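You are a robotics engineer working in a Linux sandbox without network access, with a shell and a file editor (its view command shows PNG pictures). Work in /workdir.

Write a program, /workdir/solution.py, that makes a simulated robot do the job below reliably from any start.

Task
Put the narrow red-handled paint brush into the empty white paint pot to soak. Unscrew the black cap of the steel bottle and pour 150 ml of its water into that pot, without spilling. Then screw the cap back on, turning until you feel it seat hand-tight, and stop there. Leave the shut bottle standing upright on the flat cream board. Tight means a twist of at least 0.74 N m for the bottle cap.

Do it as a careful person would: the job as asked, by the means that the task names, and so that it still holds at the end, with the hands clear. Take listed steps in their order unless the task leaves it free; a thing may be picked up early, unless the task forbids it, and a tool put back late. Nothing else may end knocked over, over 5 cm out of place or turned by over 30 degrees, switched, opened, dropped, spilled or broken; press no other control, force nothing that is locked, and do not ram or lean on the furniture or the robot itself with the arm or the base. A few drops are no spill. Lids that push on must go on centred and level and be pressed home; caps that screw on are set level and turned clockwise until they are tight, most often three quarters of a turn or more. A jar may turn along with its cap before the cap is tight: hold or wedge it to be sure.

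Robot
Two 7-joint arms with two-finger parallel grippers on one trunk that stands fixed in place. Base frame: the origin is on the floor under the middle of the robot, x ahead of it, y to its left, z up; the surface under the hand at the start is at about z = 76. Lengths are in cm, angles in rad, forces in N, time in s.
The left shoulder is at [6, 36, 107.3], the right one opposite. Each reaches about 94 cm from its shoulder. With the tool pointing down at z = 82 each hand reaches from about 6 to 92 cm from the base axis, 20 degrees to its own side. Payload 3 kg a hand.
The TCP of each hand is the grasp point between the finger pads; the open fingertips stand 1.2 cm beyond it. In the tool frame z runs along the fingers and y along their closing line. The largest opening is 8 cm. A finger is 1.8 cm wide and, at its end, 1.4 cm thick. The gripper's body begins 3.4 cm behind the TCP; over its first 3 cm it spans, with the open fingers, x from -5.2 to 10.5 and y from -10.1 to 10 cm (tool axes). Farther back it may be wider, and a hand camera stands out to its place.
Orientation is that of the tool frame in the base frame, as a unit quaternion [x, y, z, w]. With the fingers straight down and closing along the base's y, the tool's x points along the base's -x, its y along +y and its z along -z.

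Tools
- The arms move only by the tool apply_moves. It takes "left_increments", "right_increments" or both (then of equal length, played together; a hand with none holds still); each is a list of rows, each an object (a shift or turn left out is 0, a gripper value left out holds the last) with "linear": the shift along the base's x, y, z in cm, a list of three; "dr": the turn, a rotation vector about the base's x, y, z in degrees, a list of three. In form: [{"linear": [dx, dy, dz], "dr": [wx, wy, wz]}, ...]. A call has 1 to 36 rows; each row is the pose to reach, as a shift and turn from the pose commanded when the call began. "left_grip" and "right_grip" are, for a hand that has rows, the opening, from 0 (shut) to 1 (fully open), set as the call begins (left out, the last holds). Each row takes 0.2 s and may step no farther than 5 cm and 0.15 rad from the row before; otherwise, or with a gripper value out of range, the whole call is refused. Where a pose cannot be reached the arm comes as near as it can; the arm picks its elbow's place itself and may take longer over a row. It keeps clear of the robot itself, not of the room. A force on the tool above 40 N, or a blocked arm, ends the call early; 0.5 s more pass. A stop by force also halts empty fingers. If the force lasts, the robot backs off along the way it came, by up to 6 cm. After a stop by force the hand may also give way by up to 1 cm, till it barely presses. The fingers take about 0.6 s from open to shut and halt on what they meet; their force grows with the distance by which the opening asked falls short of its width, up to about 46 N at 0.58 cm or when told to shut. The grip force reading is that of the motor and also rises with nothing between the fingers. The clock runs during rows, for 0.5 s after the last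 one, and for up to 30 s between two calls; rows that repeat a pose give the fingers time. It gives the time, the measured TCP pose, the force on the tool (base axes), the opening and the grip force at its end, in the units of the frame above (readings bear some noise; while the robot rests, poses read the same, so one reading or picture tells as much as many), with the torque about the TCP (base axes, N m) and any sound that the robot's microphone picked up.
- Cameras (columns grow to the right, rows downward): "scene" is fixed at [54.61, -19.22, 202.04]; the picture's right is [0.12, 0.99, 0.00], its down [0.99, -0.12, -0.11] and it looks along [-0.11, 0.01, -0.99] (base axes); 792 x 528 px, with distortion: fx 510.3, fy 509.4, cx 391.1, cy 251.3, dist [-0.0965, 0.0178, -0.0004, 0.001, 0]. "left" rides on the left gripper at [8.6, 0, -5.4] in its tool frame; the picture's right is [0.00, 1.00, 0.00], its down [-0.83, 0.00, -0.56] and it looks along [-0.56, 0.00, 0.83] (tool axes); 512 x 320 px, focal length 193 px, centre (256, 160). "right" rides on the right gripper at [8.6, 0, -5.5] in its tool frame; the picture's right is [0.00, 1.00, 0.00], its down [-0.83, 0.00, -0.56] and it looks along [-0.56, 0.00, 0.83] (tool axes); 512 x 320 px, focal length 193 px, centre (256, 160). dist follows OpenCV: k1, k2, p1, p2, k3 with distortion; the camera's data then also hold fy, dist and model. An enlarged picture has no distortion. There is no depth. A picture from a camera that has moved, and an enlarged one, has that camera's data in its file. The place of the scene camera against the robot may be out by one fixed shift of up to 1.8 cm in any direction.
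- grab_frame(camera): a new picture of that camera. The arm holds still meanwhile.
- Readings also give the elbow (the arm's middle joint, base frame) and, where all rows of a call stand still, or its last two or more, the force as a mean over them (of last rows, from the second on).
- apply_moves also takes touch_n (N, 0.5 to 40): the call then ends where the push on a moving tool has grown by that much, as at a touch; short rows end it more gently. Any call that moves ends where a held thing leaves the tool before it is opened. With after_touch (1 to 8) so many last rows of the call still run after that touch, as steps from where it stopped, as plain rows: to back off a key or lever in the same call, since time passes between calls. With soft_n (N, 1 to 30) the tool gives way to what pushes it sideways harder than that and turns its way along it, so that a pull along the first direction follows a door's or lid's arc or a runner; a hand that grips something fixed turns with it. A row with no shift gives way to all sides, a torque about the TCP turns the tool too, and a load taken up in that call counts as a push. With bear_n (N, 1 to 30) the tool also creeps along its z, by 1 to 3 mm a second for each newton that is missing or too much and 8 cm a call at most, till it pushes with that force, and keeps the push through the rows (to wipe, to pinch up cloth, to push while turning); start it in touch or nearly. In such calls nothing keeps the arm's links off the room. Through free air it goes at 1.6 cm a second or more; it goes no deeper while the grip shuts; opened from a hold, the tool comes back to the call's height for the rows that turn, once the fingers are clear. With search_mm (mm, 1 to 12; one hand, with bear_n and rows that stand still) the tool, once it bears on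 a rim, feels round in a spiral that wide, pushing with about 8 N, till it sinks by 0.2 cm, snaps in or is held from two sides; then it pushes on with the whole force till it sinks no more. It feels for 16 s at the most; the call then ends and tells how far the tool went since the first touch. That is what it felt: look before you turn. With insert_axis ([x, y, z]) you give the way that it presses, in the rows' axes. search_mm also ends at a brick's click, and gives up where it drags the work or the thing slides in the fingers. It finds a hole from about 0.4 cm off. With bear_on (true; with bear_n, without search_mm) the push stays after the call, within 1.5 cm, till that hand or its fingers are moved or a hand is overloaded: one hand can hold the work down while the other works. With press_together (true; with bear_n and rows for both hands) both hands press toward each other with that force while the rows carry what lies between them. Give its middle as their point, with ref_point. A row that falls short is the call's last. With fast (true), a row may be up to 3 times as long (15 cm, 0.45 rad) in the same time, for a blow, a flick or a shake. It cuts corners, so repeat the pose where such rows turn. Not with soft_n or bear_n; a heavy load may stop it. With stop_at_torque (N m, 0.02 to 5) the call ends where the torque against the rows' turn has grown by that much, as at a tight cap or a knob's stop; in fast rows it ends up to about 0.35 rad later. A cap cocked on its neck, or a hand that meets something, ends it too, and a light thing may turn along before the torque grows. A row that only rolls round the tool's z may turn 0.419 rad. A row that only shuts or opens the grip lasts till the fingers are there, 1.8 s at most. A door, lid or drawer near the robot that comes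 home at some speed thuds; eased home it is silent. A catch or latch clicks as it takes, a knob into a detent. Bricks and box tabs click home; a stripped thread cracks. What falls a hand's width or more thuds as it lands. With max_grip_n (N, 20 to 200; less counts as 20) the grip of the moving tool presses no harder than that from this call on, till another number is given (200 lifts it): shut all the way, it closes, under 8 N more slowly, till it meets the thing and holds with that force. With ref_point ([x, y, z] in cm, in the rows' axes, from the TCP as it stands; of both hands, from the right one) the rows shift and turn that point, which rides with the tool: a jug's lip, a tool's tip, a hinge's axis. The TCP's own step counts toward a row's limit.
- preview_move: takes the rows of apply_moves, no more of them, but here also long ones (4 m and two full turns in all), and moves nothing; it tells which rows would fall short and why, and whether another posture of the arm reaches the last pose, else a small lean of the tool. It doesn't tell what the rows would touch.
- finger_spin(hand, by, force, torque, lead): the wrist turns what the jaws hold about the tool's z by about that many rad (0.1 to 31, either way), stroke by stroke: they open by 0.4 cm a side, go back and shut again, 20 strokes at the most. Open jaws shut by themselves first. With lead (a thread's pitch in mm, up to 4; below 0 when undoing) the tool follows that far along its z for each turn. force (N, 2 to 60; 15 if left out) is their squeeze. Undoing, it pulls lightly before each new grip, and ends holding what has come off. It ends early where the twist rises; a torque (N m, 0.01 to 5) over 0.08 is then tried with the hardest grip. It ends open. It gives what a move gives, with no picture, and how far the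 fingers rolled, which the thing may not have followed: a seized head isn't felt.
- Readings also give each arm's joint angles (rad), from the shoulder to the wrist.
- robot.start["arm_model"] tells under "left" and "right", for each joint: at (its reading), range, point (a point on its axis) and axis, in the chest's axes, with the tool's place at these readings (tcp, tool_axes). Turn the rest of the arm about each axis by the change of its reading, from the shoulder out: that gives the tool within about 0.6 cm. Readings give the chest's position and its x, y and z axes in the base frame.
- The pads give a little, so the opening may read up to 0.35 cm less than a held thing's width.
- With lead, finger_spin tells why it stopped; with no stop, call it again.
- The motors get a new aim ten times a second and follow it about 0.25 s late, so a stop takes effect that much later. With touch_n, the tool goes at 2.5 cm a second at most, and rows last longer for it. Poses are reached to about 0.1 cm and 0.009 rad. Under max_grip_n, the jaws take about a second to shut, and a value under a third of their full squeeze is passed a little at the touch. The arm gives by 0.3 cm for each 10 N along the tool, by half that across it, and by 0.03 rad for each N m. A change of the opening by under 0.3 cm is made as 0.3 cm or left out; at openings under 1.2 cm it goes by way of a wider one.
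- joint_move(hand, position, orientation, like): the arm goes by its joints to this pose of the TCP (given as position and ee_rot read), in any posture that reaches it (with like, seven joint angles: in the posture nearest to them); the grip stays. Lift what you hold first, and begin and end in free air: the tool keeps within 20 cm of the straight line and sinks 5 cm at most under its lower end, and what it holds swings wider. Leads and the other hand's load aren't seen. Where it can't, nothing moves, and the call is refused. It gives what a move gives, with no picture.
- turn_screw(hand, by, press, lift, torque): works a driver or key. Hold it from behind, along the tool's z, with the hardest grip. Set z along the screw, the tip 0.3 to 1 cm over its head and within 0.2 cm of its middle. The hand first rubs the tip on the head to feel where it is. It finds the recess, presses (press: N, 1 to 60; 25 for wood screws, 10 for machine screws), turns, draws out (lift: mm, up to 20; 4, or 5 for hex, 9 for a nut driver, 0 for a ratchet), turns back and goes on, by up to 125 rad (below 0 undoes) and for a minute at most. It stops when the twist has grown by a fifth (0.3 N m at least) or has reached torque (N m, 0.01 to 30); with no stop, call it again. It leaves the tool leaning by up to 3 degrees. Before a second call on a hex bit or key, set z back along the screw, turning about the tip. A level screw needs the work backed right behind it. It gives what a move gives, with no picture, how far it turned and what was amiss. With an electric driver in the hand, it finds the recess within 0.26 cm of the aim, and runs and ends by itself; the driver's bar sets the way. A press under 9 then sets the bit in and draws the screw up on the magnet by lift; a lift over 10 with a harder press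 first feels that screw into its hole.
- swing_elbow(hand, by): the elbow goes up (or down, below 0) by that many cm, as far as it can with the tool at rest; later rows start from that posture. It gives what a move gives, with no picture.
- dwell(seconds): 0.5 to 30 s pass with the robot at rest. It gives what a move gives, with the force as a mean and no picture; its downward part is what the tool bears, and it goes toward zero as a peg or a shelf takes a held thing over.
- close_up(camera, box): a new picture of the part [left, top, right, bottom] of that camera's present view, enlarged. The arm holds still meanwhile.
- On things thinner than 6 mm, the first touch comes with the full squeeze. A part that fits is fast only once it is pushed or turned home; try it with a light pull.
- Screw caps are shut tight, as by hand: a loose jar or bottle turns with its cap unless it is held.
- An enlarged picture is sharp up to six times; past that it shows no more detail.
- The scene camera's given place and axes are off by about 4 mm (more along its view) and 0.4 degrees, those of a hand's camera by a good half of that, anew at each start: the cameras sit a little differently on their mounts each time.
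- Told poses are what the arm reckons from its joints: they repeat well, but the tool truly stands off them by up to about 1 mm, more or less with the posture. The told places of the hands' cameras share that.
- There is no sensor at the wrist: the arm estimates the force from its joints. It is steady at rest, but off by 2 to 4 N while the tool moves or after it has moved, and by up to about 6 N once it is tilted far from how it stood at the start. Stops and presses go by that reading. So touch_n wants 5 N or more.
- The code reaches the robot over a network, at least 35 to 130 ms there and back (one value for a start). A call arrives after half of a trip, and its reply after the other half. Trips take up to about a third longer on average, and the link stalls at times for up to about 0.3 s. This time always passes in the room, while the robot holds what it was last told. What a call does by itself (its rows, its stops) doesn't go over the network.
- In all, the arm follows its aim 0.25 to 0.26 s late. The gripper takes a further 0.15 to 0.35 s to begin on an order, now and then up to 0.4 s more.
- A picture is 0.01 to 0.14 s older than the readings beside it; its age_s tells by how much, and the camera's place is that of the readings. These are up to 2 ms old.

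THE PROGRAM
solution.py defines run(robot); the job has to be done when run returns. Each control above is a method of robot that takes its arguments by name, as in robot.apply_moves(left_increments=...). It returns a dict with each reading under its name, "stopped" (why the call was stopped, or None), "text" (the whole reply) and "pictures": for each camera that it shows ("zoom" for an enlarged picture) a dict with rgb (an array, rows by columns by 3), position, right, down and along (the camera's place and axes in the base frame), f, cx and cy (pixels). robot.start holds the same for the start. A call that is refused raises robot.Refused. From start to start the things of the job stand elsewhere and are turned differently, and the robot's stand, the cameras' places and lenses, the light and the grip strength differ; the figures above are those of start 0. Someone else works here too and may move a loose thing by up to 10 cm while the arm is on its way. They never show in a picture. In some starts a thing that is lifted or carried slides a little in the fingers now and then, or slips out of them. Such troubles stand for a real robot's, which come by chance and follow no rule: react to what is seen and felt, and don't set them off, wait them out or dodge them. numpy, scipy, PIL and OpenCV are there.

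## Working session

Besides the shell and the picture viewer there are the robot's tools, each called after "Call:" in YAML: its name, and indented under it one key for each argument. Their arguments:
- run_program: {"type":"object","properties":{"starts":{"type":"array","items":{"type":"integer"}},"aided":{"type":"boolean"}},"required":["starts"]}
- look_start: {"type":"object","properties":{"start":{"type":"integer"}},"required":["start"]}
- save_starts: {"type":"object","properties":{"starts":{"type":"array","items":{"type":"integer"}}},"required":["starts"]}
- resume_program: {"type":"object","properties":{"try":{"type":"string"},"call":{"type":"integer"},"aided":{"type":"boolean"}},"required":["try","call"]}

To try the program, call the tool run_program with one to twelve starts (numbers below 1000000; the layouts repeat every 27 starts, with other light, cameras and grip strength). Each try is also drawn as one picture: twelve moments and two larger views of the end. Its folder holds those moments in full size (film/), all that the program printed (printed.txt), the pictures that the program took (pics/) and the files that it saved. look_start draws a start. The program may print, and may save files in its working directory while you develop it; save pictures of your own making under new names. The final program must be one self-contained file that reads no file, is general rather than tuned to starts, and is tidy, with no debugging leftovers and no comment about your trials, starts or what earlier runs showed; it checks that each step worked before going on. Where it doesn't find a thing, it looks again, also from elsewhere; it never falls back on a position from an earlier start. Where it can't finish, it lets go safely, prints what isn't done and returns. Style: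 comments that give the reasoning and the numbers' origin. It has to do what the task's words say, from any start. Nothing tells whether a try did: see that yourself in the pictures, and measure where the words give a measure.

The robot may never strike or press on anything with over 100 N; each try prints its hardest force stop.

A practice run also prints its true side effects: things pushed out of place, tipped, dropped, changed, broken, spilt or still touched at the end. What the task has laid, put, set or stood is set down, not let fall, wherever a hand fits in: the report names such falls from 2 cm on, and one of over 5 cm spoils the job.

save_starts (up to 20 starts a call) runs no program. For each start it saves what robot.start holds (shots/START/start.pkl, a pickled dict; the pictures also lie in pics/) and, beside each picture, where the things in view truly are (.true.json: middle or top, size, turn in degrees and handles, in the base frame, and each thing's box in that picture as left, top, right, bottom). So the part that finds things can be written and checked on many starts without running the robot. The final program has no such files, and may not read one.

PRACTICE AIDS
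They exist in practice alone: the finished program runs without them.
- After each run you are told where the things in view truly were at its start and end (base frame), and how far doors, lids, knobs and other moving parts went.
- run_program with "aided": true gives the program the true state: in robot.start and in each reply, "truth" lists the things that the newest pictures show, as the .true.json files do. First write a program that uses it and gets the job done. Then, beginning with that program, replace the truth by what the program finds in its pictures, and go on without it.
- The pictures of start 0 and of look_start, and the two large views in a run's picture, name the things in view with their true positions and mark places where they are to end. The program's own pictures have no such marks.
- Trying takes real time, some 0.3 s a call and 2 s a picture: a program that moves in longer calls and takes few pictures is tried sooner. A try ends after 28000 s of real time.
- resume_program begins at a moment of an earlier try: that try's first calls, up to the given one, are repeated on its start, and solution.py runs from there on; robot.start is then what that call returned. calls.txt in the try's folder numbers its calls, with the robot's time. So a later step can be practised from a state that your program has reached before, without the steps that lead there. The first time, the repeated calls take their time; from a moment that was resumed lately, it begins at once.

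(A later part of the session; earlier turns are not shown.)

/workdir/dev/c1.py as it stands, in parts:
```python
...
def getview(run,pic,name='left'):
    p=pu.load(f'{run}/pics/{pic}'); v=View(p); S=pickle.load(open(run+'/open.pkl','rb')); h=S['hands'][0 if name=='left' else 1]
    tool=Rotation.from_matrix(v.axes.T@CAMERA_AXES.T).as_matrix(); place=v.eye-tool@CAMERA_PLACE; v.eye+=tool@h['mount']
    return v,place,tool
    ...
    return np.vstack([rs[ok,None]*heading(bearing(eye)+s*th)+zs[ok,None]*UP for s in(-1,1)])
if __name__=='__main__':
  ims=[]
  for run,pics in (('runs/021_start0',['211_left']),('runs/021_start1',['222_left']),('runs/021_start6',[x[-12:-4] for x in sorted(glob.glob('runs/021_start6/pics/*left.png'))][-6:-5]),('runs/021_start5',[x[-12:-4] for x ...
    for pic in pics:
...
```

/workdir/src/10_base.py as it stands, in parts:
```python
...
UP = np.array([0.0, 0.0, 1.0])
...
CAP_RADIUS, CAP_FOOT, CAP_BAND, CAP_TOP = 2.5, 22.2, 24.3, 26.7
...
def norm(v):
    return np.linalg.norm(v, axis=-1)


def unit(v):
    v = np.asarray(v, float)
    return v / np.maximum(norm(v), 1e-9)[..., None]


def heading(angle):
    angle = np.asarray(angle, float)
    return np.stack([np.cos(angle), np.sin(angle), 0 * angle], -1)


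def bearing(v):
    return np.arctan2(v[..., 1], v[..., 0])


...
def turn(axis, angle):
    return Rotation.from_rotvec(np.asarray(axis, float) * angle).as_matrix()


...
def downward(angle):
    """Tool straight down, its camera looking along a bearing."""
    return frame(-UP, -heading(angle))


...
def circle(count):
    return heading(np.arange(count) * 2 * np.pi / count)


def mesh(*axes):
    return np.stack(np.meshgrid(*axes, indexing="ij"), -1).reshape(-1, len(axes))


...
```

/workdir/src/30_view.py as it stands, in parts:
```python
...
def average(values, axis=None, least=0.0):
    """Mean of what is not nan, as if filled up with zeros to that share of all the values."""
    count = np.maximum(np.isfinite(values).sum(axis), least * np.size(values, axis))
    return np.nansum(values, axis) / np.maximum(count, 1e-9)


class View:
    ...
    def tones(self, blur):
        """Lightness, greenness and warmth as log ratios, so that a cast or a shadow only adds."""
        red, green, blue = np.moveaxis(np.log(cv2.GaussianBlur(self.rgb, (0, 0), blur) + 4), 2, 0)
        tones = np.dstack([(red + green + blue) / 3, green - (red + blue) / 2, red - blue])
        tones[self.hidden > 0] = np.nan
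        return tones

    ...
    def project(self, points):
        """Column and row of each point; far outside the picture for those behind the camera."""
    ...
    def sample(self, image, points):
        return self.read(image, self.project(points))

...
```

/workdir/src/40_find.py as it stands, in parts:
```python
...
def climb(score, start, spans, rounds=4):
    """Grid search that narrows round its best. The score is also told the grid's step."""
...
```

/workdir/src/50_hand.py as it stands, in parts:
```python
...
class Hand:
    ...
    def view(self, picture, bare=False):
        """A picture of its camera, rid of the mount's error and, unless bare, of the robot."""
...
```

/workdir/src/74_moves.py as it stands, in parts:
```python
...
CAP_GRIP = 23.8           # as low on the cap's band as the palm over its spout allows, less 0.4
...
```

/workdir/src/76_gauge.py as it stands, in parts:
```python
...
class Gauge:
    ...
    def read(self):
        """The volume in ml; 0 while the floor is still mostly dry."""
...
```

View /workdir/dev/v.png

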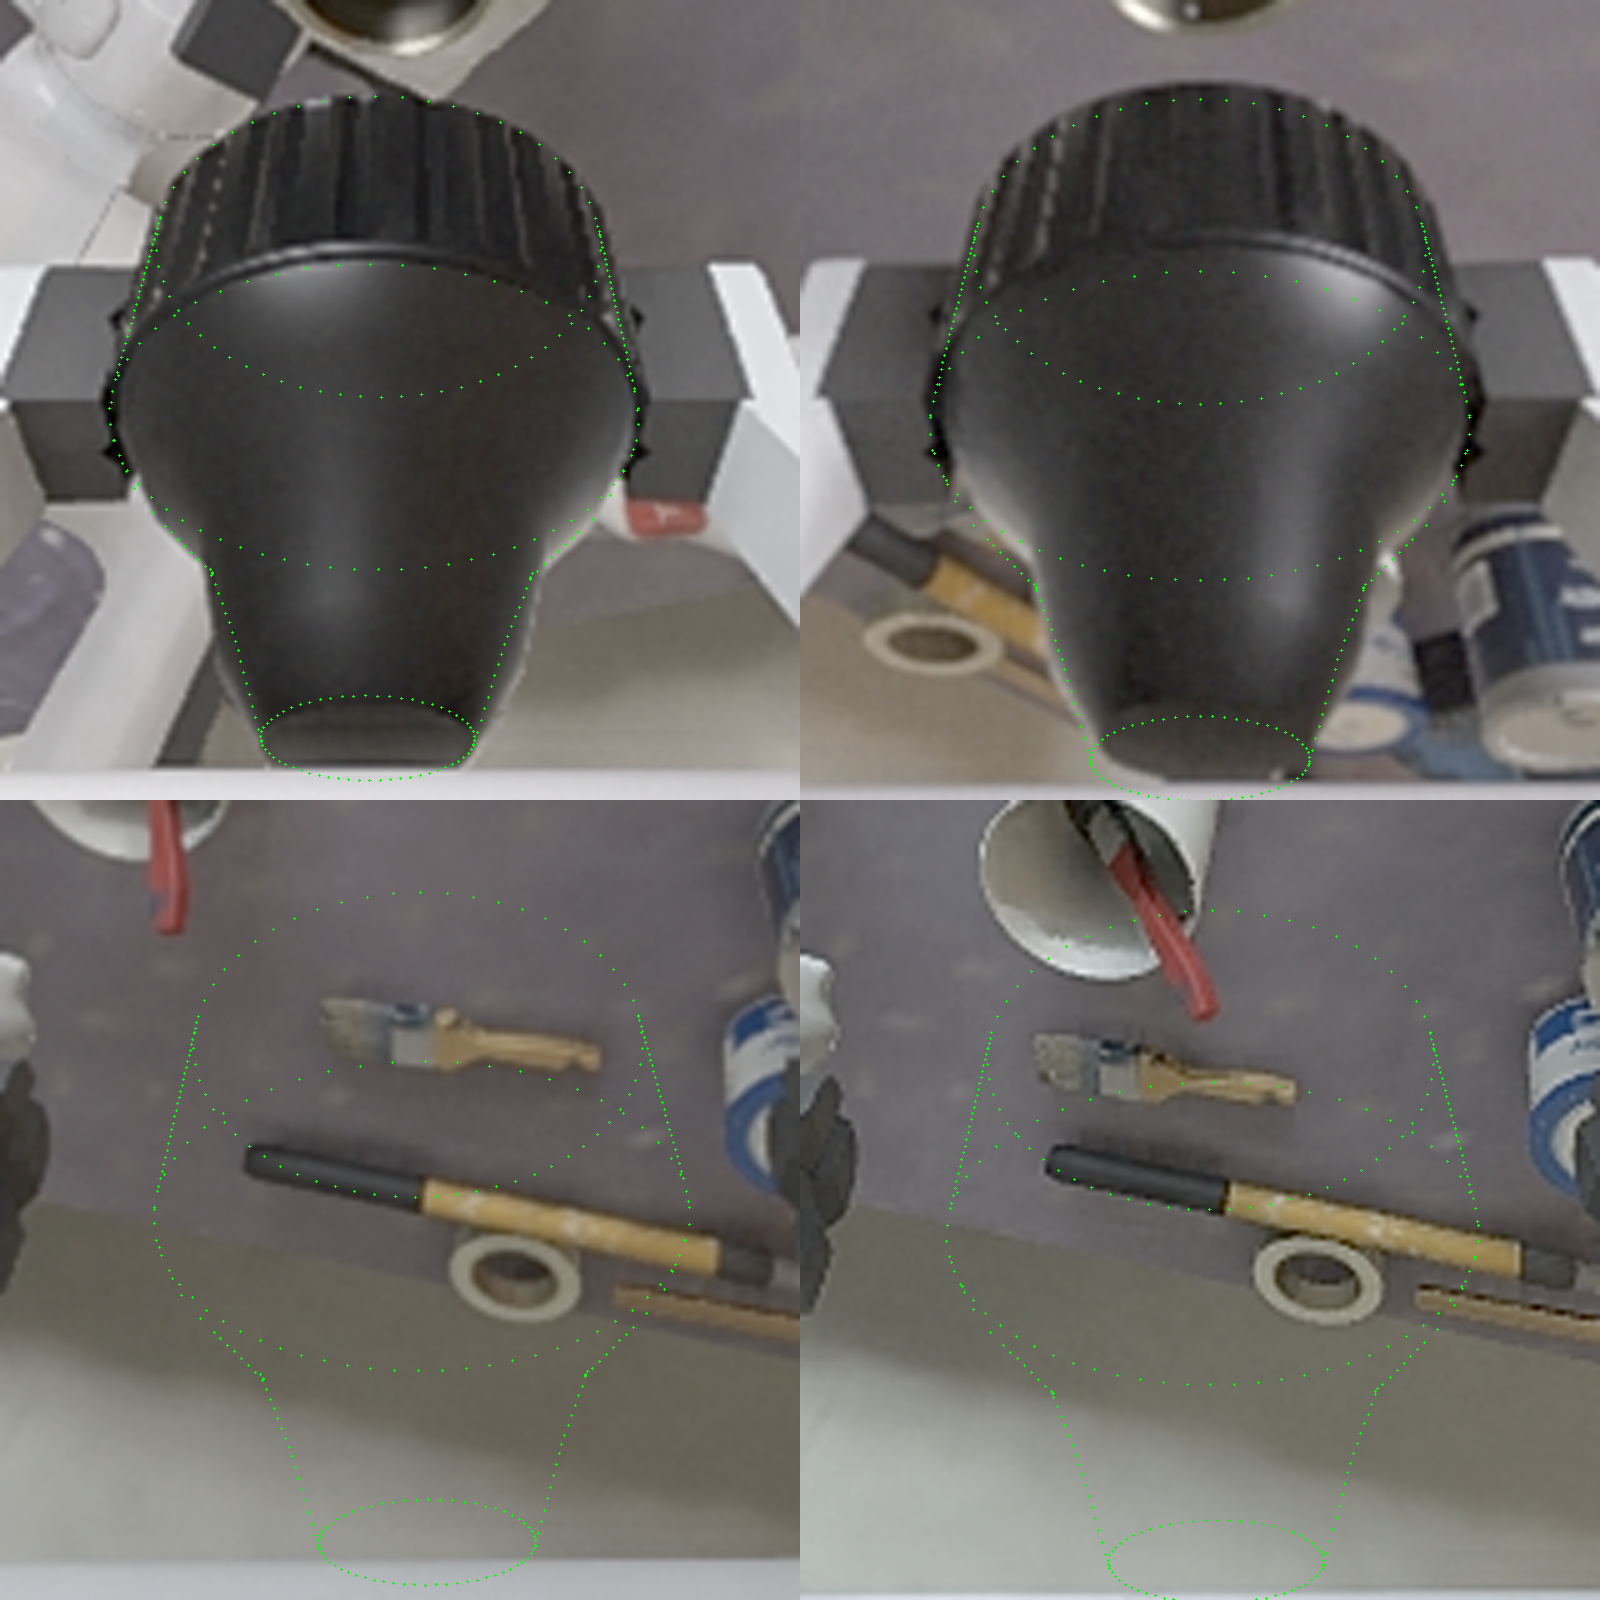

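```bash
cd /workdir; cat > dev/c2.py <<'E'
exec(open('/workdir/dev/c1.py').read().split("if __name__")[0])
import json
PROFILE=([22.2,24.2,24.6,25.3,26.0,26.7],[2.52,2.52,2.28,1.48,1.2,0.8])
def cap_edges(eye):
    """in cap frame (z up, origin at grip)"""
    z=np.linspace(22.3,26.5,22); r=np.interp(z,*PROFILE); slope=np.gradient(r,z); z=z-CAP_GRIP
    c=(r-slope*(z-eye[2]))/norm(eye[:2]); ok=(np.abs(c)<0.95)&((z<-0.9)|(z>0.6))
    pts=[];out=[]
    for s in(-1,1):
        w=heading(bearing(eye)+s*np.arccos(c[ok])); pts.append(r[ok,None]*w+z[ok,None]*UP); out.append(unit(w-slope[ok,None]*UP))
    a=np.linspace(0.2,1.25,12); w=heading(bearing(eye)+np.concatenate([-a,a]))
    p=2.52*w+(CAP_FOOT-CAP_GRIP)*UP; pts.append(p); out.append(unit(np.cross(p-eye,np.cross(UP,w))))
    out[-1]*=np.sign(out[-1]@-UP)[:,None]
    return np.vstack(pts),np.vstack(out)
def find_held_cap(view,place,tool,dbg=None):
    light=view.tones(0.7*view.focal[0]/193)[...,0].copy(); F=tool@downward(0).T
    def moved(points,trials):
        R=Rotation.from_rotvec(trials[:,2:]*[0,1,0]).as_matrix()
        return place+(points@np.swapaxes(R,1,2)+(trials[:,:2]@np.array([[1,0,0],[0,0,1.]]))[:,None])@F.T
    best=np.zeros(3)
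    for spans in([1.8,0.9,0.0],[0.6,0.5,0.15],[0.2,0.2,0.06]):
        eye=turn([0,1,0],-best[2])@(F.T@(view.eye-place)-[best[0],0,best[1]])
        pts,out=cap_edges(eye)
        def score(trials,gap):
            gap=max(gap/2,0.08)
            st=view.sample(light,moved(pts+gap*out,trials))-view.sample(light,moved(pts-gap*out,trials))
            return average(np.tanh(2*st),1,least=0.9)-0.3*np.abs(trials[:,2])
        best,val=climb(score,best,spans,3)
    if dbg is not None: dbg.append(moved(pts,best[None])[0])
    return best,val
ims=[]
for run,pic,tr in (('runs/021_start0','211_left',0),('runs/021_start0','104_left',0),('runs/021_start1','222_left',0),('runs/021_start6','102_left',-0.6),('runs/021_start6','191_left',-0.55),('runs/021_start5','097_left',-0.35),('runs/021_start5','195_left',-1.4),('runs/021_start5','090_left',0),('runs/021_start6','095_left',0),('runs/021_start0','097_left',0),('runs/021_start1','122_left',0),('runs/021_start1','127_left',0)):
    v,place,tool=getview(run,pic); d=[]; b,val=find_held_cap(v,place,tool,d); print(run,pic,'tool x %.2f z %.2f tilt %.1f score %.2f'%(-b[0],-b[1],np.degrees(b[2]),val),tr)
    K=2.5; im=cv2.resize((255*(v.rgb[160:,176:336]/255)**.6).astype('u1'),None,fx=K,fy=K,interpolation=cv2.INTER_CUBIC)
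    for u in (v.project(d[0])+0.5-[176,160])*K: cv2.circle(im,tuple(int(x) for x in u),1,(0,255,0),-1)
    ims.append(im)
cv2.imwrite('dev/v.png',np.vstack([np.hstack(ims[k:k+4]) for k in(0,4,8)])[...,::-1])
E
python3 dev/c2.py
```

```text
runs/021_start0 211_left tool x -0.05 z 0.04 tilt 5.3 score 0.86 0
runs/021_start0 104_left tool x 0.07 z -0.03 tilt 0.2 score 0.80 0
runs/021_start1 222_left tool x 0.02 z 0.24 tilt 2.3 score 0.77 0
runs/021_start6 102_left tool x -0.50 z 0.23 tilt 5.2 score 0.68 -0.6
runs/021_start6 191_left tool x -0.92 z 0.49 tilt 0.1 score 0.58 -0.55
runs/021_start5 097_left tool x -0.31 z 0.17 tilt 3.8 score 0.81 -0.35
runs/021_start5 195_left tool x -1.52 z 0.34 tilt 5.9 score 0.83 -1.4
runs/021_start5 090_left tool x 0.48 z -0.69 tilt -4.7 score 0.64 0
runs/021_start6 095_left tool x -0.38 z 0.62 tilt -1.8 score 0.57 0
runs/021_start0 097_left tool x -0.05 z 0.04 tilt 5.2 score 0.86 0
runs/021_start1 122_left tool x 0.01 z 0.22 tilt 1.9 score 0.79 0
runs/021_start1 127_left tool x 0.02 z 0.18 tilt 1.5 score 0.82 0
```

View /workdir/dev/v.png

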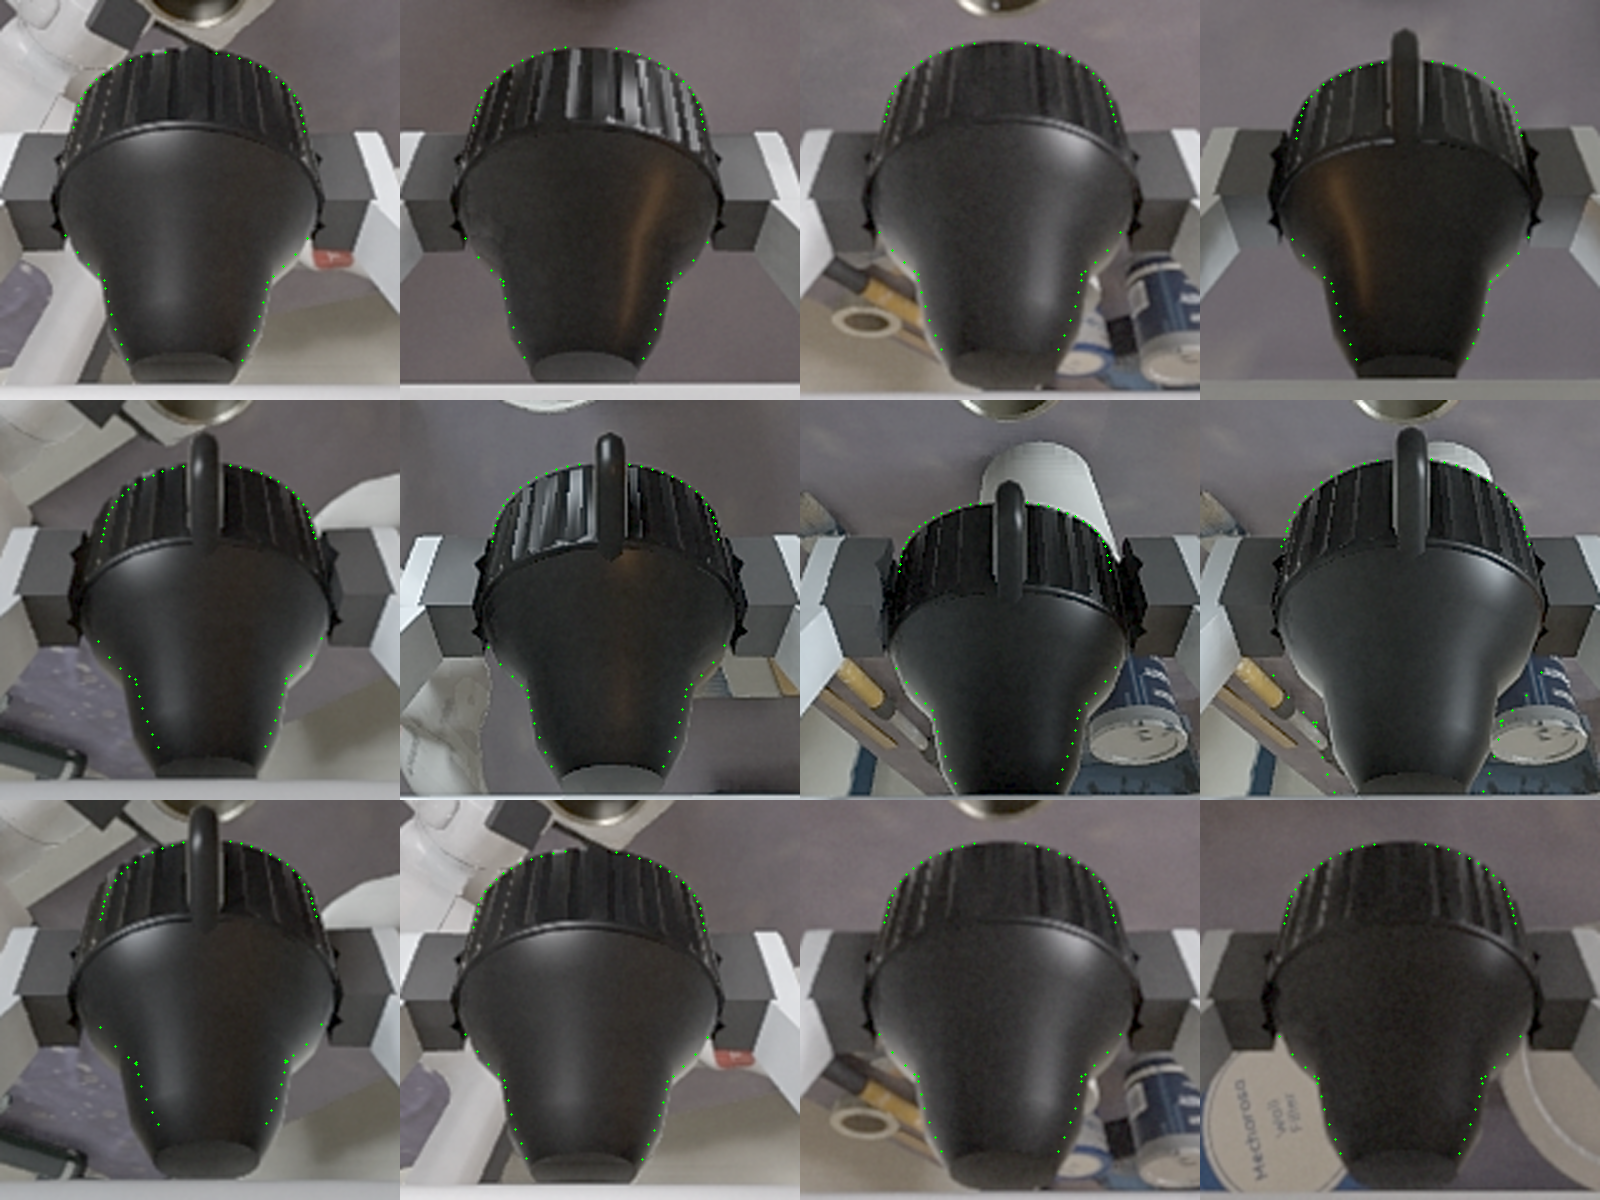

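```bash
cd /workdir; cat > dev/c3.py <<'E'
exec(open('/workdir/dev/c1.py').read().split("if __name__")[0])
def cap_skin():
    z=np.linspace(CAP_FOOT-0.3,CAP_TOP,40); r=np.interp(z,[24.2,24.6,25.3,26.0,26.7],[2.52,2.28,1.48,1.2,0.8])
    a=np.linspace(0.2,1.4,30); w=heading(np.concatenate([-a,a]))
    pts=r[:,None,None]*w+(CAP_GRIP-z)[:,None,None]*UP
    top=mesh(np.linspace(0,0.6,5),np.linspace(-0.5,0.5,9),[CAP_GRIP-CAP_TOP])
    return np.vstack([pts.reshape(-1,3),top])
SKIN=cap_skin()
def slide_of(before,after):
    def texture(seen,blur,points):
        view,place,tool=seen; g=np.log(view.rgb.mean(2)+6); s=blur*view.focal[0]/193
        im=np.tanh(4*(cv2.GaussianBlur(g,(0,0),s)-cv2.GaussianBlur(g,(0,0),2.5*s)))
        return view.sample(im,place+points@tool.T)
    best=np.zeros(3)
    for blur,spans,rounds in((2.5,[1.8,1.0,0],2),(1.3,[0.45,0.45,0.12],2),(0.7,[0.15,0.15,0.06],3)):
        pts=SKIN[::3] if blur>1 else SKIN
        ref=texture(before,blur,pts)
        def score(trials,_):
            R=Rotation.from_rotvec(trials[:,2:]*[0,1,0]).as_matrix()
            now=texture(after,blur,pts@np.swapaxes(R,1,2)+np.insert(trials[:,:2],1,0,axis=1)[:,None])
            return average(now*ref,1)/np.sqrt(average(now**2+0*ref,1)*average(ref**2+0*now,1))
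        best,val=climb(score,best,spans,rounds); print('   ',best,round(val,2),end='')
    return best,val
for run,a,b,tr in (('runs/021_start0','097_left','211_left',0),('runs/021_start0','097_left','104_left',0),('runs/021_start1','122_left','222_left',0),('runs/021_start1','122_left','127_left',0),('runs/021_start6','095_left','191_left',(-0.58,-0.04)),('runs/021_start6','095_left','102_left',(-0.6,-0.05)),('runs/021_start5','090_left','195_left',(-1.41,0.14,3)),('runs/021_start5','090_left','097_left',(-0.34,0.16))):
    t=time.time(); b_,val=slide_of(getview(run,a),getview(run,b)); print(run[-6:],b,'x %.2f z %.2f tilt %.1f score %.2f'%(b_[0],b_[1],np.degrees(b_[2]),val),tr,round(time.time()-t,1))
E
python3 dev/c3.py
```

```text
    [-0.  0.  0.] 1.0    [-0. -0.  0.] 0.99    [-0. -0.  0.] 0.97start0 211_left x -0.00 z -0.00 tilt 0.0 score 0.97 0 0.8
    [-0.  0.  0.] 0.61    [-0.06  0.06  0.02] 0.39    [-0.02  0.02  0.  ] 0.42start0 104_left x -0.02 z 0.02 tilt 0.2 score 0.42 0 0.6
    [-0.  0.  0.] 0.99    [-0.   -0.   -0.02] 0.98    [0.01 0.02 0.  ] 0.94start1 222_left x 0.01 z 0.02 tilt 0.3 score 0.94 0 0.6
    [-0.  0.  0.] 0.76    [ 0.06 -0.06 -0.02] 0.81    [ 0.01 -0.02 -0.01] 0.83start1 127_left x 0.01 z -0.02 tilt -0.3 score 0.83 0 0.6
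    [-0.6   0.13  0.  ] 0.88    [-0.66  0.1   0.01] 0.78    [-0.63  0.02 -0.01] 0.78start6 191_left x -0.63 z 0.02 tilt -0.6 score 0.78 (-0.58, -0.04) 0.7
    [-0.6   0.13  0.  ] 0.75    [-0.51  0.04 -0.03] 0.65    [-0.51 -0.01 -0.05] 0.66start6 102_left x -0.51 z -0.01 tilt -2.7 score 0.66 (-0.6, -0.05) 0.6
    [-1.56  0.4   0.  ] 0.9    [-1.5   0.34  0.04] 0.86    [-1.44  0.27  0.04] 0.74start5 195_left x -1.44 z 0.27 tilt 2.3 score 0.74 (-1.41, 0.14, 3) 0.6
    [-0.36  0.27  0.  ] 0.54    [-0.78  0.9   0.09] 0.49    [-0.99  1.13  0.07] 0.32start5 097_left x -0.99 z 1.13 tilt 4.2 score 0.32 (-0.34, 0.16) 0.7
```

```bash
cd /workdir; for s in 0 1; do echo == $s; grep "^mouth" runs/021_start$s/log.txt;  awk '/STATE back/{f=1} f' runs/021_start$s/log.txt | grep -v ' pic ' | sed -e 's/ q \[[^]]*\]//' | cut -c1-250 | awk 'NR>4 && NR<20'; grep -i "cap\|bottle" runs/021_start$s/printed.txt | cut -c1-300; done;  awk '/^cap /{f=1} f' runs/021_start0/log.txt | grep -v ' pic ' | sed -e 's/ q \[\([^,]*, \)\{6\}/ q7 [/' | cut -c1-150 | head -32
```

```text
== 0
mouth (array([ 31.41, -15.47,  99.84]), np.float64(0.9375)) [ 31.35 -15.41  76.04]
mouth (array([ 31.43, -15.49,  99.83]), np.float64(0.9375)) [ 31.44 -15.41  75.97]
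    held le cap [-0.52 -0.05 -0.71] tilt 0 0
mouth (array([ 31.43, -15.49,  99.83]), np.float64(0.9375)) [ 31.44 -15.41  75.97]
#184 apply t250.0 R868 l [31.43, -15.41, 102.29] F [0.0, 0.9, 0.2] M [-0.14, -0.06, 0.05] w 4.96 
    held le cap [-0.55 -0.07 -0.71] tilt 0 0
#185 apply t252.6 R875 l [31.41, -15.45, 101.39] F [-1.8, -1.2, -1.2] M [-0.01, -0.16, 0.07] w 4.96 {'touch_n': 6.0} !! stopped in row 10 (left hand): the force on the tool changed by as much as was asked; the commanded pose now lies on the row's lin
    held le cap [-0.55 -0.02 -0.71] tilt 0 0
cap seat [ 0.06 -0.04  1.1 ]
#186 apply t261.2 R901 l [31.39, -15.47, 100.24] F [-0.2, -1.1, 4.7] M [-0.01, 0.01, 0.02] w 4.96 {'bear_n': 6.0, 'stop_at_torque': 0.3}
#187 dwell t262.5 R909 l [31.38, -15.46, 100.24] F [-0.6, -1.2, 4.2] M [-0.01, 0.03, -0.06] w 4.96 {'seconds': 0.6}
tighten 0 -4.559851736594167 -0.06 0.19
#188 apply t263.3 R912 l [31.39, -15.5, 100.24] F [1.6, -0.9, 2.5] M [-0.09, 0.16, -0.02] w 4.96 
#189 dwell t264.5 R916 l [31.39, -15.5, 100.24] F [0.6, 0.3, 3.7] M [-0.09, 0.15, -0.07] w 4.96 {'seconds': 0.6}
tighten 0 -4.569850114106419 -0.07 0.28
#190 apply t265.3 R918 l [31.4, -15.48, 100.24] F [0.0, -1.1, 3.1] M [-0.06, 0.13, 0.08] w 4.96 
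#191 dwell t266.6 R922 l [31.39, -15.48, 100.24] F [0.4, -1.3, 3.1] M [0.01, 0.11, 0.09] w 4.96 {'seconds': 0.6}
== 1
mouth (array([ 40.12, -16.76,  99.73]), np.float64(0.9166666666666666)) [ 40.2  -16.71  76.09]
mouth (array([ 40.1 , -16.8 ,  99.73]), np.float64(0.9166666666666666)) [ 40.19 -16.81  75.94]
    held le cap [-0.6  -0.07 -0.62] tilt 0 0
mouth (array([ 40.1 , -16.8 ,  99.73]), np.float64(0.9166666666666666)) [ 40.19 -16.81  75.94]
#194 apply t276.3 R909 l [40.19, -16.73, 102.31] F [1.0, -0.5, -1.4] M [-0.02, -0.25, 0.12] w 4.97 
    held le cap [-0.58 -0.09 -0.59] tilt 0 0
#195 apply t279.9 R925 l [40.18, -16.68, 100.32] F [-0.8, 0.5, 0.0] M [-0.06, -0.32, 0.13] w 4.97 {'touch_n': 6.0} !! stopped in row 15 (left hand): the force on the tool changed by as much as was asked; the commanded pose now lies on the row's line,
    held le cap [-0.55 -0.13 -0.68] tilt 0 0
cap seat [-0.02  0.03 -0.02]
#196 apply t289.4 R973 l [40.21, -16.77, 100.22] F [-0.5, 1.3, 4.9] M [-0.01, -0.09, 0.11] w 4.97 {'bear_n': 6.0, 'stop_at_torque': 0.3}
#197 apply t295.8 R1002 l [40.17, -16.72, 100.19] F [0.4, -0.2, 0.9] M [-0.15, -0.15, 0.1] w 4.97 {'bear_n': 6.0, 'stop_at_torque': 0.3} !! stopped in row 19 (left hand): the torque grew by the amount asked; the commanded pose is now the measured one
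#198 dwell t297.1 R1008 l [40.17, -16.72, 100.19] F [0.5, -0.2, 0.3] M [-0.16, -0.15, 0.1] w 4.97 {'seconds': 0.6}
tighten 0 -5.254773065986044 0.1 -0.07
#199 apply t297.9 R1010 l [40.17, -16.73, 100.19] F [1.1, -0.2, -0.2] M [-0.17, -0.11, 0.24] w 4.97 
#200 dwell t299.1 R1015 l [40.17, -16.72, 100.19] F [1.1, -0.3, -0.3] M [-0.17, -0.1, 0.23] w 4.97 {'seconds': 0.6}
tighten 0 -5.266429025904775 0.23 -0.17
#201 apply t299.9 R1017 l [40.17, -16.73, 100.19] F [1.2, 0.5, -0.6] M [-0.26, -0.03, 0.25] w 4.97 
cap [ 31.45 -15.42  76.04] (array([ 31.34, -15.4 ,  76.04]), array([ 31.36, -15.42,  76.04])) (np.float64(0.6555555555555556), np.float64(0.8111111111
#51 joint t83.1 R170 l [30.68, -12.44, 108.19] F [-0.4, 0.4, 0.0] M [-0.08, -0.06, 0.12] w 8.0 q7 [1.15] 
#52 joint t84.9 R174 l [31.63, -12.51, 108.41] F [-1.1, -2.1, -0.8] M [0.05, -0.07, -0.09] w 8.0 q7 [0.4] 
#53 joint t86.8 R179 l [32.65, -12.63, 108.73] F [-2.8, -1.8, -1.5] M [0.0, -0.41, -0.03] w 8.0 q7 [-0.34] 
#54 joint t88.6 R184 l [33.59, -12.66, 109.11] F [-1.1, -0.3, -1.1] M [-0.04, -0.14, -0.12] w 8.0 q7 [-1.09] 
#55 joint t90.5 R188 l [34.61, -12.74, 109.44] F [-2.0, -0.6, -1.8] M [-0.12, -0.2, -0.07] w 8.0 q7 [-1.83] 
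#56 joint t92.2 R193 l [31.43, -15.37, 108.83] F [-1.5, 0.3, 0.6] M [-0.18, -0.02, 0.01] w 8.0 q7 [-2.47] 
  <over_cap 0.3s (2.705260340591211)
#57 apply t93.6 R196 l [31.4, -15.38, 102.79] F [-1.2, 1.4, 0.2] M [-0.14, -0.14, 0.07] w 8.0 q7 [-2.46] 
#58 apply t95.8 R201 l [31.34, -15.41, 99.82] F [-1.0, 0.2, -0.5] M [-0.02, -0.14, 0.18] w 8.0 q7 [-2.48] {'touch_n': 8.0}
#59 apply t97.7 R206 l [31.38, -15.43, 99.85] F [-1.2, 2.0, -1.2] M [-0.04, -0.16, 0.15] w 4.96 q7 [-2.48] {'left_grip': 0.0}
#60 apply t100.1 R212 l [31.35, -15.46, 99.87] F [-0.9, 2.0, -1.6] M [-0.06, -0.18, -0.55] w 4.96 q7 [-2.1] 
#61 apply t104.8 R225 l [31.44, -15.4, 100.03] F [2.1, -0.5, -0.2] M [-0.08, -0.23, 0.03] w 4.96 q7 [0.64] 
#62 apply t106.4 R228 l [31.33, -15.4, 100.02] F [-0.1, 0.1, 0.1] M [-0.06, -0.04, 0.04] w 7.96 q7 [0.64] {'left_grip': 1.0}
#63 apply t107.4 R230 l [31.34, -15.44, 102.51] F [-0.7, 0.3, -3.2] M [-0.03, -0.14, -0.01] w 7.96 q7 [0.65] 
#64 apply t109.6 R235 l [31.4, -15.38, 102.53] F [-1.1, -1.5, -1.4] M [0.06, -0.17, 0.0] w 7.96 q7 [-2.49] 
#65 apply t110.9 R237 l [31.38, -15.5, 100.06] F [-1.1, 0.1, 1.0] M [-0.15, -0.16, 0.1] w 7.96 q7 [-2.48] 
#66 apply t112.6 R241 l [31.43, -15.45, 100.03] F [-0.5, 1.2, 0.6] M [-0.2, -0.13, 0.06] w 4.96 q7 [-2.48] {'left_grip': 0.0}
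#67 apply t115.0 R247 l [31.42, -15.43, 100.05] F [-1.7, -0.2, -0.7] M [0.04, -0.3, 0.02] w 4.96 q7 [-2.09] 
#68 apply t119.7 R258 l [31.43, -15.42, 100.25] F [1.1, -1.0, -0.3] M [0.06, -0.2, 0.01] w 4.96 q7 [0.63] 
#69 apply t121.3 R262 l [31.34, -15.41, 100.24] F [-1.2, -1.0, -1.6] M [0.15, -0.16, 0.06] w 7.96 q7 [0.63] {'left_grip': 1.0}
#70 apply t122.3 R263 l [31.31, -15.42, 102.76] F [-1.6, 0.2, -2.8] M [-0.1, -0.24, -0.09] w 7.96 q7 [0.64] 
#71 apply t124.5 R267 l [31.4, -15.44, 102.76] F [-1.3, 1.9, -1.3] M [-0.21, -0.13, -0.02] w 7.96 q7 [-2.48] 
#72 apply t125.8 R269 l [31.33, -15.45, 100.28] F [0.7, -0.4, -0.1] M [0.0, 0.01, 0.03] w 7.96 q7 [-2.48] 
#73 apply t127.9 R273 l [31.36, -15.42, 100.29] F [1.1, 0.5, 0.2] M [-0.06, 0.08, 0.0] w 4.96 q7 [-2.48] {'left_grip': 0.0}
#74 apply t130.4 R279 l [31.34, -15.44, 100.29] F [-0.7, 1.2, -0.5] M [-0.15, -0.01, 0.03] w 4.96 q7 [-2.08] 
#75 apply t135.0 R290 l [31.4, -15.49, 100.31] F [0.7, 0.2, 0.1] M [-0.03, -0.15, 0.05] w 4.96 q7 [0.62] 
#76 apply t137.7 R296 l [31.38, -15.45, 101.78] F [-1.1, 0.6, -2.3] M [-0.09, -0.2, -0.23] w 4.96 q7 [0.63] {'touch_n': 8.0}
#77 apply t139.7 R300 l [31.4, -15.46, 108.33] F [-0.8, 0.9, -2.4] M [-0.01, -0.17, -0.06] w 4.96 q7 [0.65] 
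    held le cap [-0.56 -0.01 -0.67] tilt 0 0
mouth (array([ 31.41, -15.47,  99.84]), np.float64(0.9375)) [ 31.35 -15.41  76.04]
STATE open 79
```

```bash
cd /workdir; for s in 5 0 1 6; do echo == $s; grep "^pour\|^calm\|^final\|^gauge\|^view" runs/021_start$s/log.txt | awk '/^pour/{printf "%.1f:%s/%.0f ", $2,$3,$4; next} /^calm/{printf "C%.1f/%.0f ",$2,$3; next} {print ""; printf "%s", $0}' | cut -c1-900; echo; done; for r in runs/020*; do echo $r;  grep "^pour\|^calm\|^final" $r/log.txt | awk '/^pour/{printf "%.1f:%s/%.0f ", $2,$3,$4; next} /^calm/{printf "C%.1f/%.0f ",$2,$3; next} {printf "%s", $0}' | cut -c1-900; echo; done
```

```text
== 5

gauge [55.73 14.14 76.13] 0.8888888888888888 0.7333333333333333 2.443460952792061 -1142.0:50.0/0 142.9:52.8/0 143.9:55.5/0 144.8:58.3/0 145.7:61.0/0 146.6:63.8/0 147.5:66.5/0 148.4:69.3/0 149.3:72.0/0 150.2:74.8/0 151.1:77.0/0 152.0:78.7/0 152.9:80.0/0 153.8:81.3/0 154.7:82.6/0 155.6:83.9/0 156.5:85.2/0 157.4:86.5/0 158.3:87.8/0 159.2:89.6/0 160.1:91.4/41 161.0:92.9/74 161.9:93.4/103 162.8:93.4/118 163.7:93.4/134 C165.0/139 C166.4/138 C167.8/138 
final 136.8696658962147
view 1.0 [55.4  14.08 76.24] 0.9333333333333333 0.13333333333333333 131.26820941990533
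view -1.0 [55.99 13.88 76.3 ] 0.8888888888888888 0.16666666666666666 125.5178045514146
view 2.2 [55.22 13.78 76.23] 0.9555555555555556 0.6 129.35015838819004

== 0

gauge [54.88  7.64 76.06] 0.8444444444444444 0.7333333333333333 2.443460952792061 -1154.2:50.0/0 155.3:52.8/0 156.3:55.5/0 157.3:58.3/0 158.3:61.0/0 159.3:63.8/0 160.3:66.5/0 161.3:69.3/0 162.3:72.0/0 163.3:74.8/0 164.5:77.0/0 165.6:78.7/0 166.6:80.0/0 167.6:81.3/0 168.6:82.6/0 169.7:83.9/0 170.7:85.2/0 171.7:86.5/0 172.7:87.8/0 173.7:89.6/16 174.7:91.2/48 175.7:92.5/78 176.8:93.2/107 177.8:93.2/123 178.8:93.2/129 179.8:93.2/129 180.8:93.7/134 181.8:94.3/146 C183.2/158 C184.8/158 C186.2/158 
final 156.80054580104718
view 1.0 [54.66  7.75 76.22] 0.9 0.13333333333333333 152.4493571575132
view -1.0 [54.9   7.29 76.32] 0.8555555555555555 0.26666666666666666 150.51753426325047
view 2.2 [54.23  7.39 76.19] 0.9555555555555556 0.6333333333333333 152.4493571575132

== 1

gauge [65.81 27.69 76.21] 0.8777777777777778 0.6 5.934119456780721 1184.3:50.0/0 185.5:52.8/0 186.6:55.5/0 187.6:58.3/0 188.6:61.0/0 189.6:63.8/0 190.6:66.5/0 191.6:69.3/0 192.5:72.0/0 193.5:74.8/0 194.5:77.0/0 195.5:78.7/0 196.5:80.0/0 197.5:81.3/0 198.5:82.6/0 199.5:83.9/0 200.5:85.2/0 201.5:86.5/0 202.5:87.8/0 203.4:89.6/0 204.4:91.4/43 205.4:92.9/92 206.4:93.2/126 C207.8/113 C209.3/124 C210.8/124 
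final 125.51780455141463
view 1.0 [65.48 27.58 76.19] 0.8888888888888888 0.36666666666666664 114.05069953950034
view -1.0 [66.33 27.62 76.19] 0.9555555555555556 0.13333333333333333 108.3339774099548
view 2.2 [65.42 27.19 76.15] 0.9555555555555556 0.6333333333333333 112.14387975178713

== 6

gauge [73.36  4.17 76.14] 0.9555555555555556 0.6333333333333333 2.443460952792061 -1147.7:50.0/0 148.7:52.8/0 149.6:55.5/0 150.6:58.3/0 151.5:61.0/0 152.4:63.8/0 153.4:66.5/0 154.3:69.3/0 155.3:72.0/0 157.0:74.8/0 158.7:77.0/0 159.6:78.7/0 160.5:80.0/0 161.5:81.3/0 162.4:82.6/0 163.4:83.9/0 164.3:85.2/0 165.2:86.5/0 166.2:87.8/0 167.1:89.6/11 168.1:91.3/19 169.0:93.1/42 170.0:94.8/123 C171.3/111 C172.8/125 C174.2/125 
final 123.25557985782677
view 1.0 [73.69  3.58 76.07] 0.8888888888888888 0.6333333333333333 127.43335690107658
view -1.0 [73.64  4.15 76.2 ] 0.8888888888888888 0.5 123.60350093205365

runs/020_start0
143.6:50.0/0 144.8:52.9/0 145.8:55.7/0 146.8:58.6/0 147.8:61.5/0 148.7:64.3/0 149.8:67.2/0 150.8:70.1/0 151.9:72.9/0 152.9:75.4/0 153.9:77.4/0 154.9:78.8/0 155.9:80.1/0 156.9:81.3/0 157.9:82.4/0 158.9:83.6/0 159.9:84.7/0 160.9:85.9/0 161.9:87.1/0 162.9:88.3/0 163.9:90.1/29 165.1:90.8/60 166.1:91.5/79 167.2:92.0/86 168.4:93.3/102 169.5:96.1/123 170.5:99.0/151 C172.0/160 C173.6/168 C175.1/168 C176.6/168 

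runs/020_start1

runs/020_start5
131.1:50.0/0 132.2:52.9/0 133.1:55.7/0 133.9:58.6/0 134.8:61.5/0 135.7:64.3/0 136.7:67.2/0 137.6:70.1/0 138.5:72.9/0 139.4:75.4/0 140.2:77.4/0 141.1:78.8/0 142.0:80.1/0 142.9:81.3/0 143.8:82.4/0 144.7:83.6/0 145.6:84.7/0 146.5:85.9/0 147.4:87.1/0 148.3:88.3/0 149.2:90.1/0 150.0:91.1/70 150.9:91.7/67 151.9:92.0/88 152.8:92.4/96 153.8:95.3/107 154.7:98.2/148 C156.1/161 C157.4/171 C158.8/171 C160.2/171 final 166.74959539345738

runs/020_start6
131.4:50.0/0 132.6:52.9/0 133.5:55.7/0 134.4:58.6/0 135.5:61.5/0 136.5:64.3/0 137.4:67.2/0 138.3:70.1/0 139.3:72.9/0 140.2:75.4/0 141.2:77.4/0 142.1:78.8/0 143.0:80.1/0 144.0:81.3/0 144.9:82.4/0 145.8:83.6/0 146.8:84.7/0 147.7:85.9/0 148.7:87.1/0 149.6:88.3/0 150.5:90.1/8 151.6:91.0/56 152.5:91.9/84 153.6:92.1/94 154.5:92.6/102 155.6:94.2/115 156.5:97.1/142 C157.9/152 C159.4/161 C160.8/152 C162.3/160 final 150.5175342632493
```

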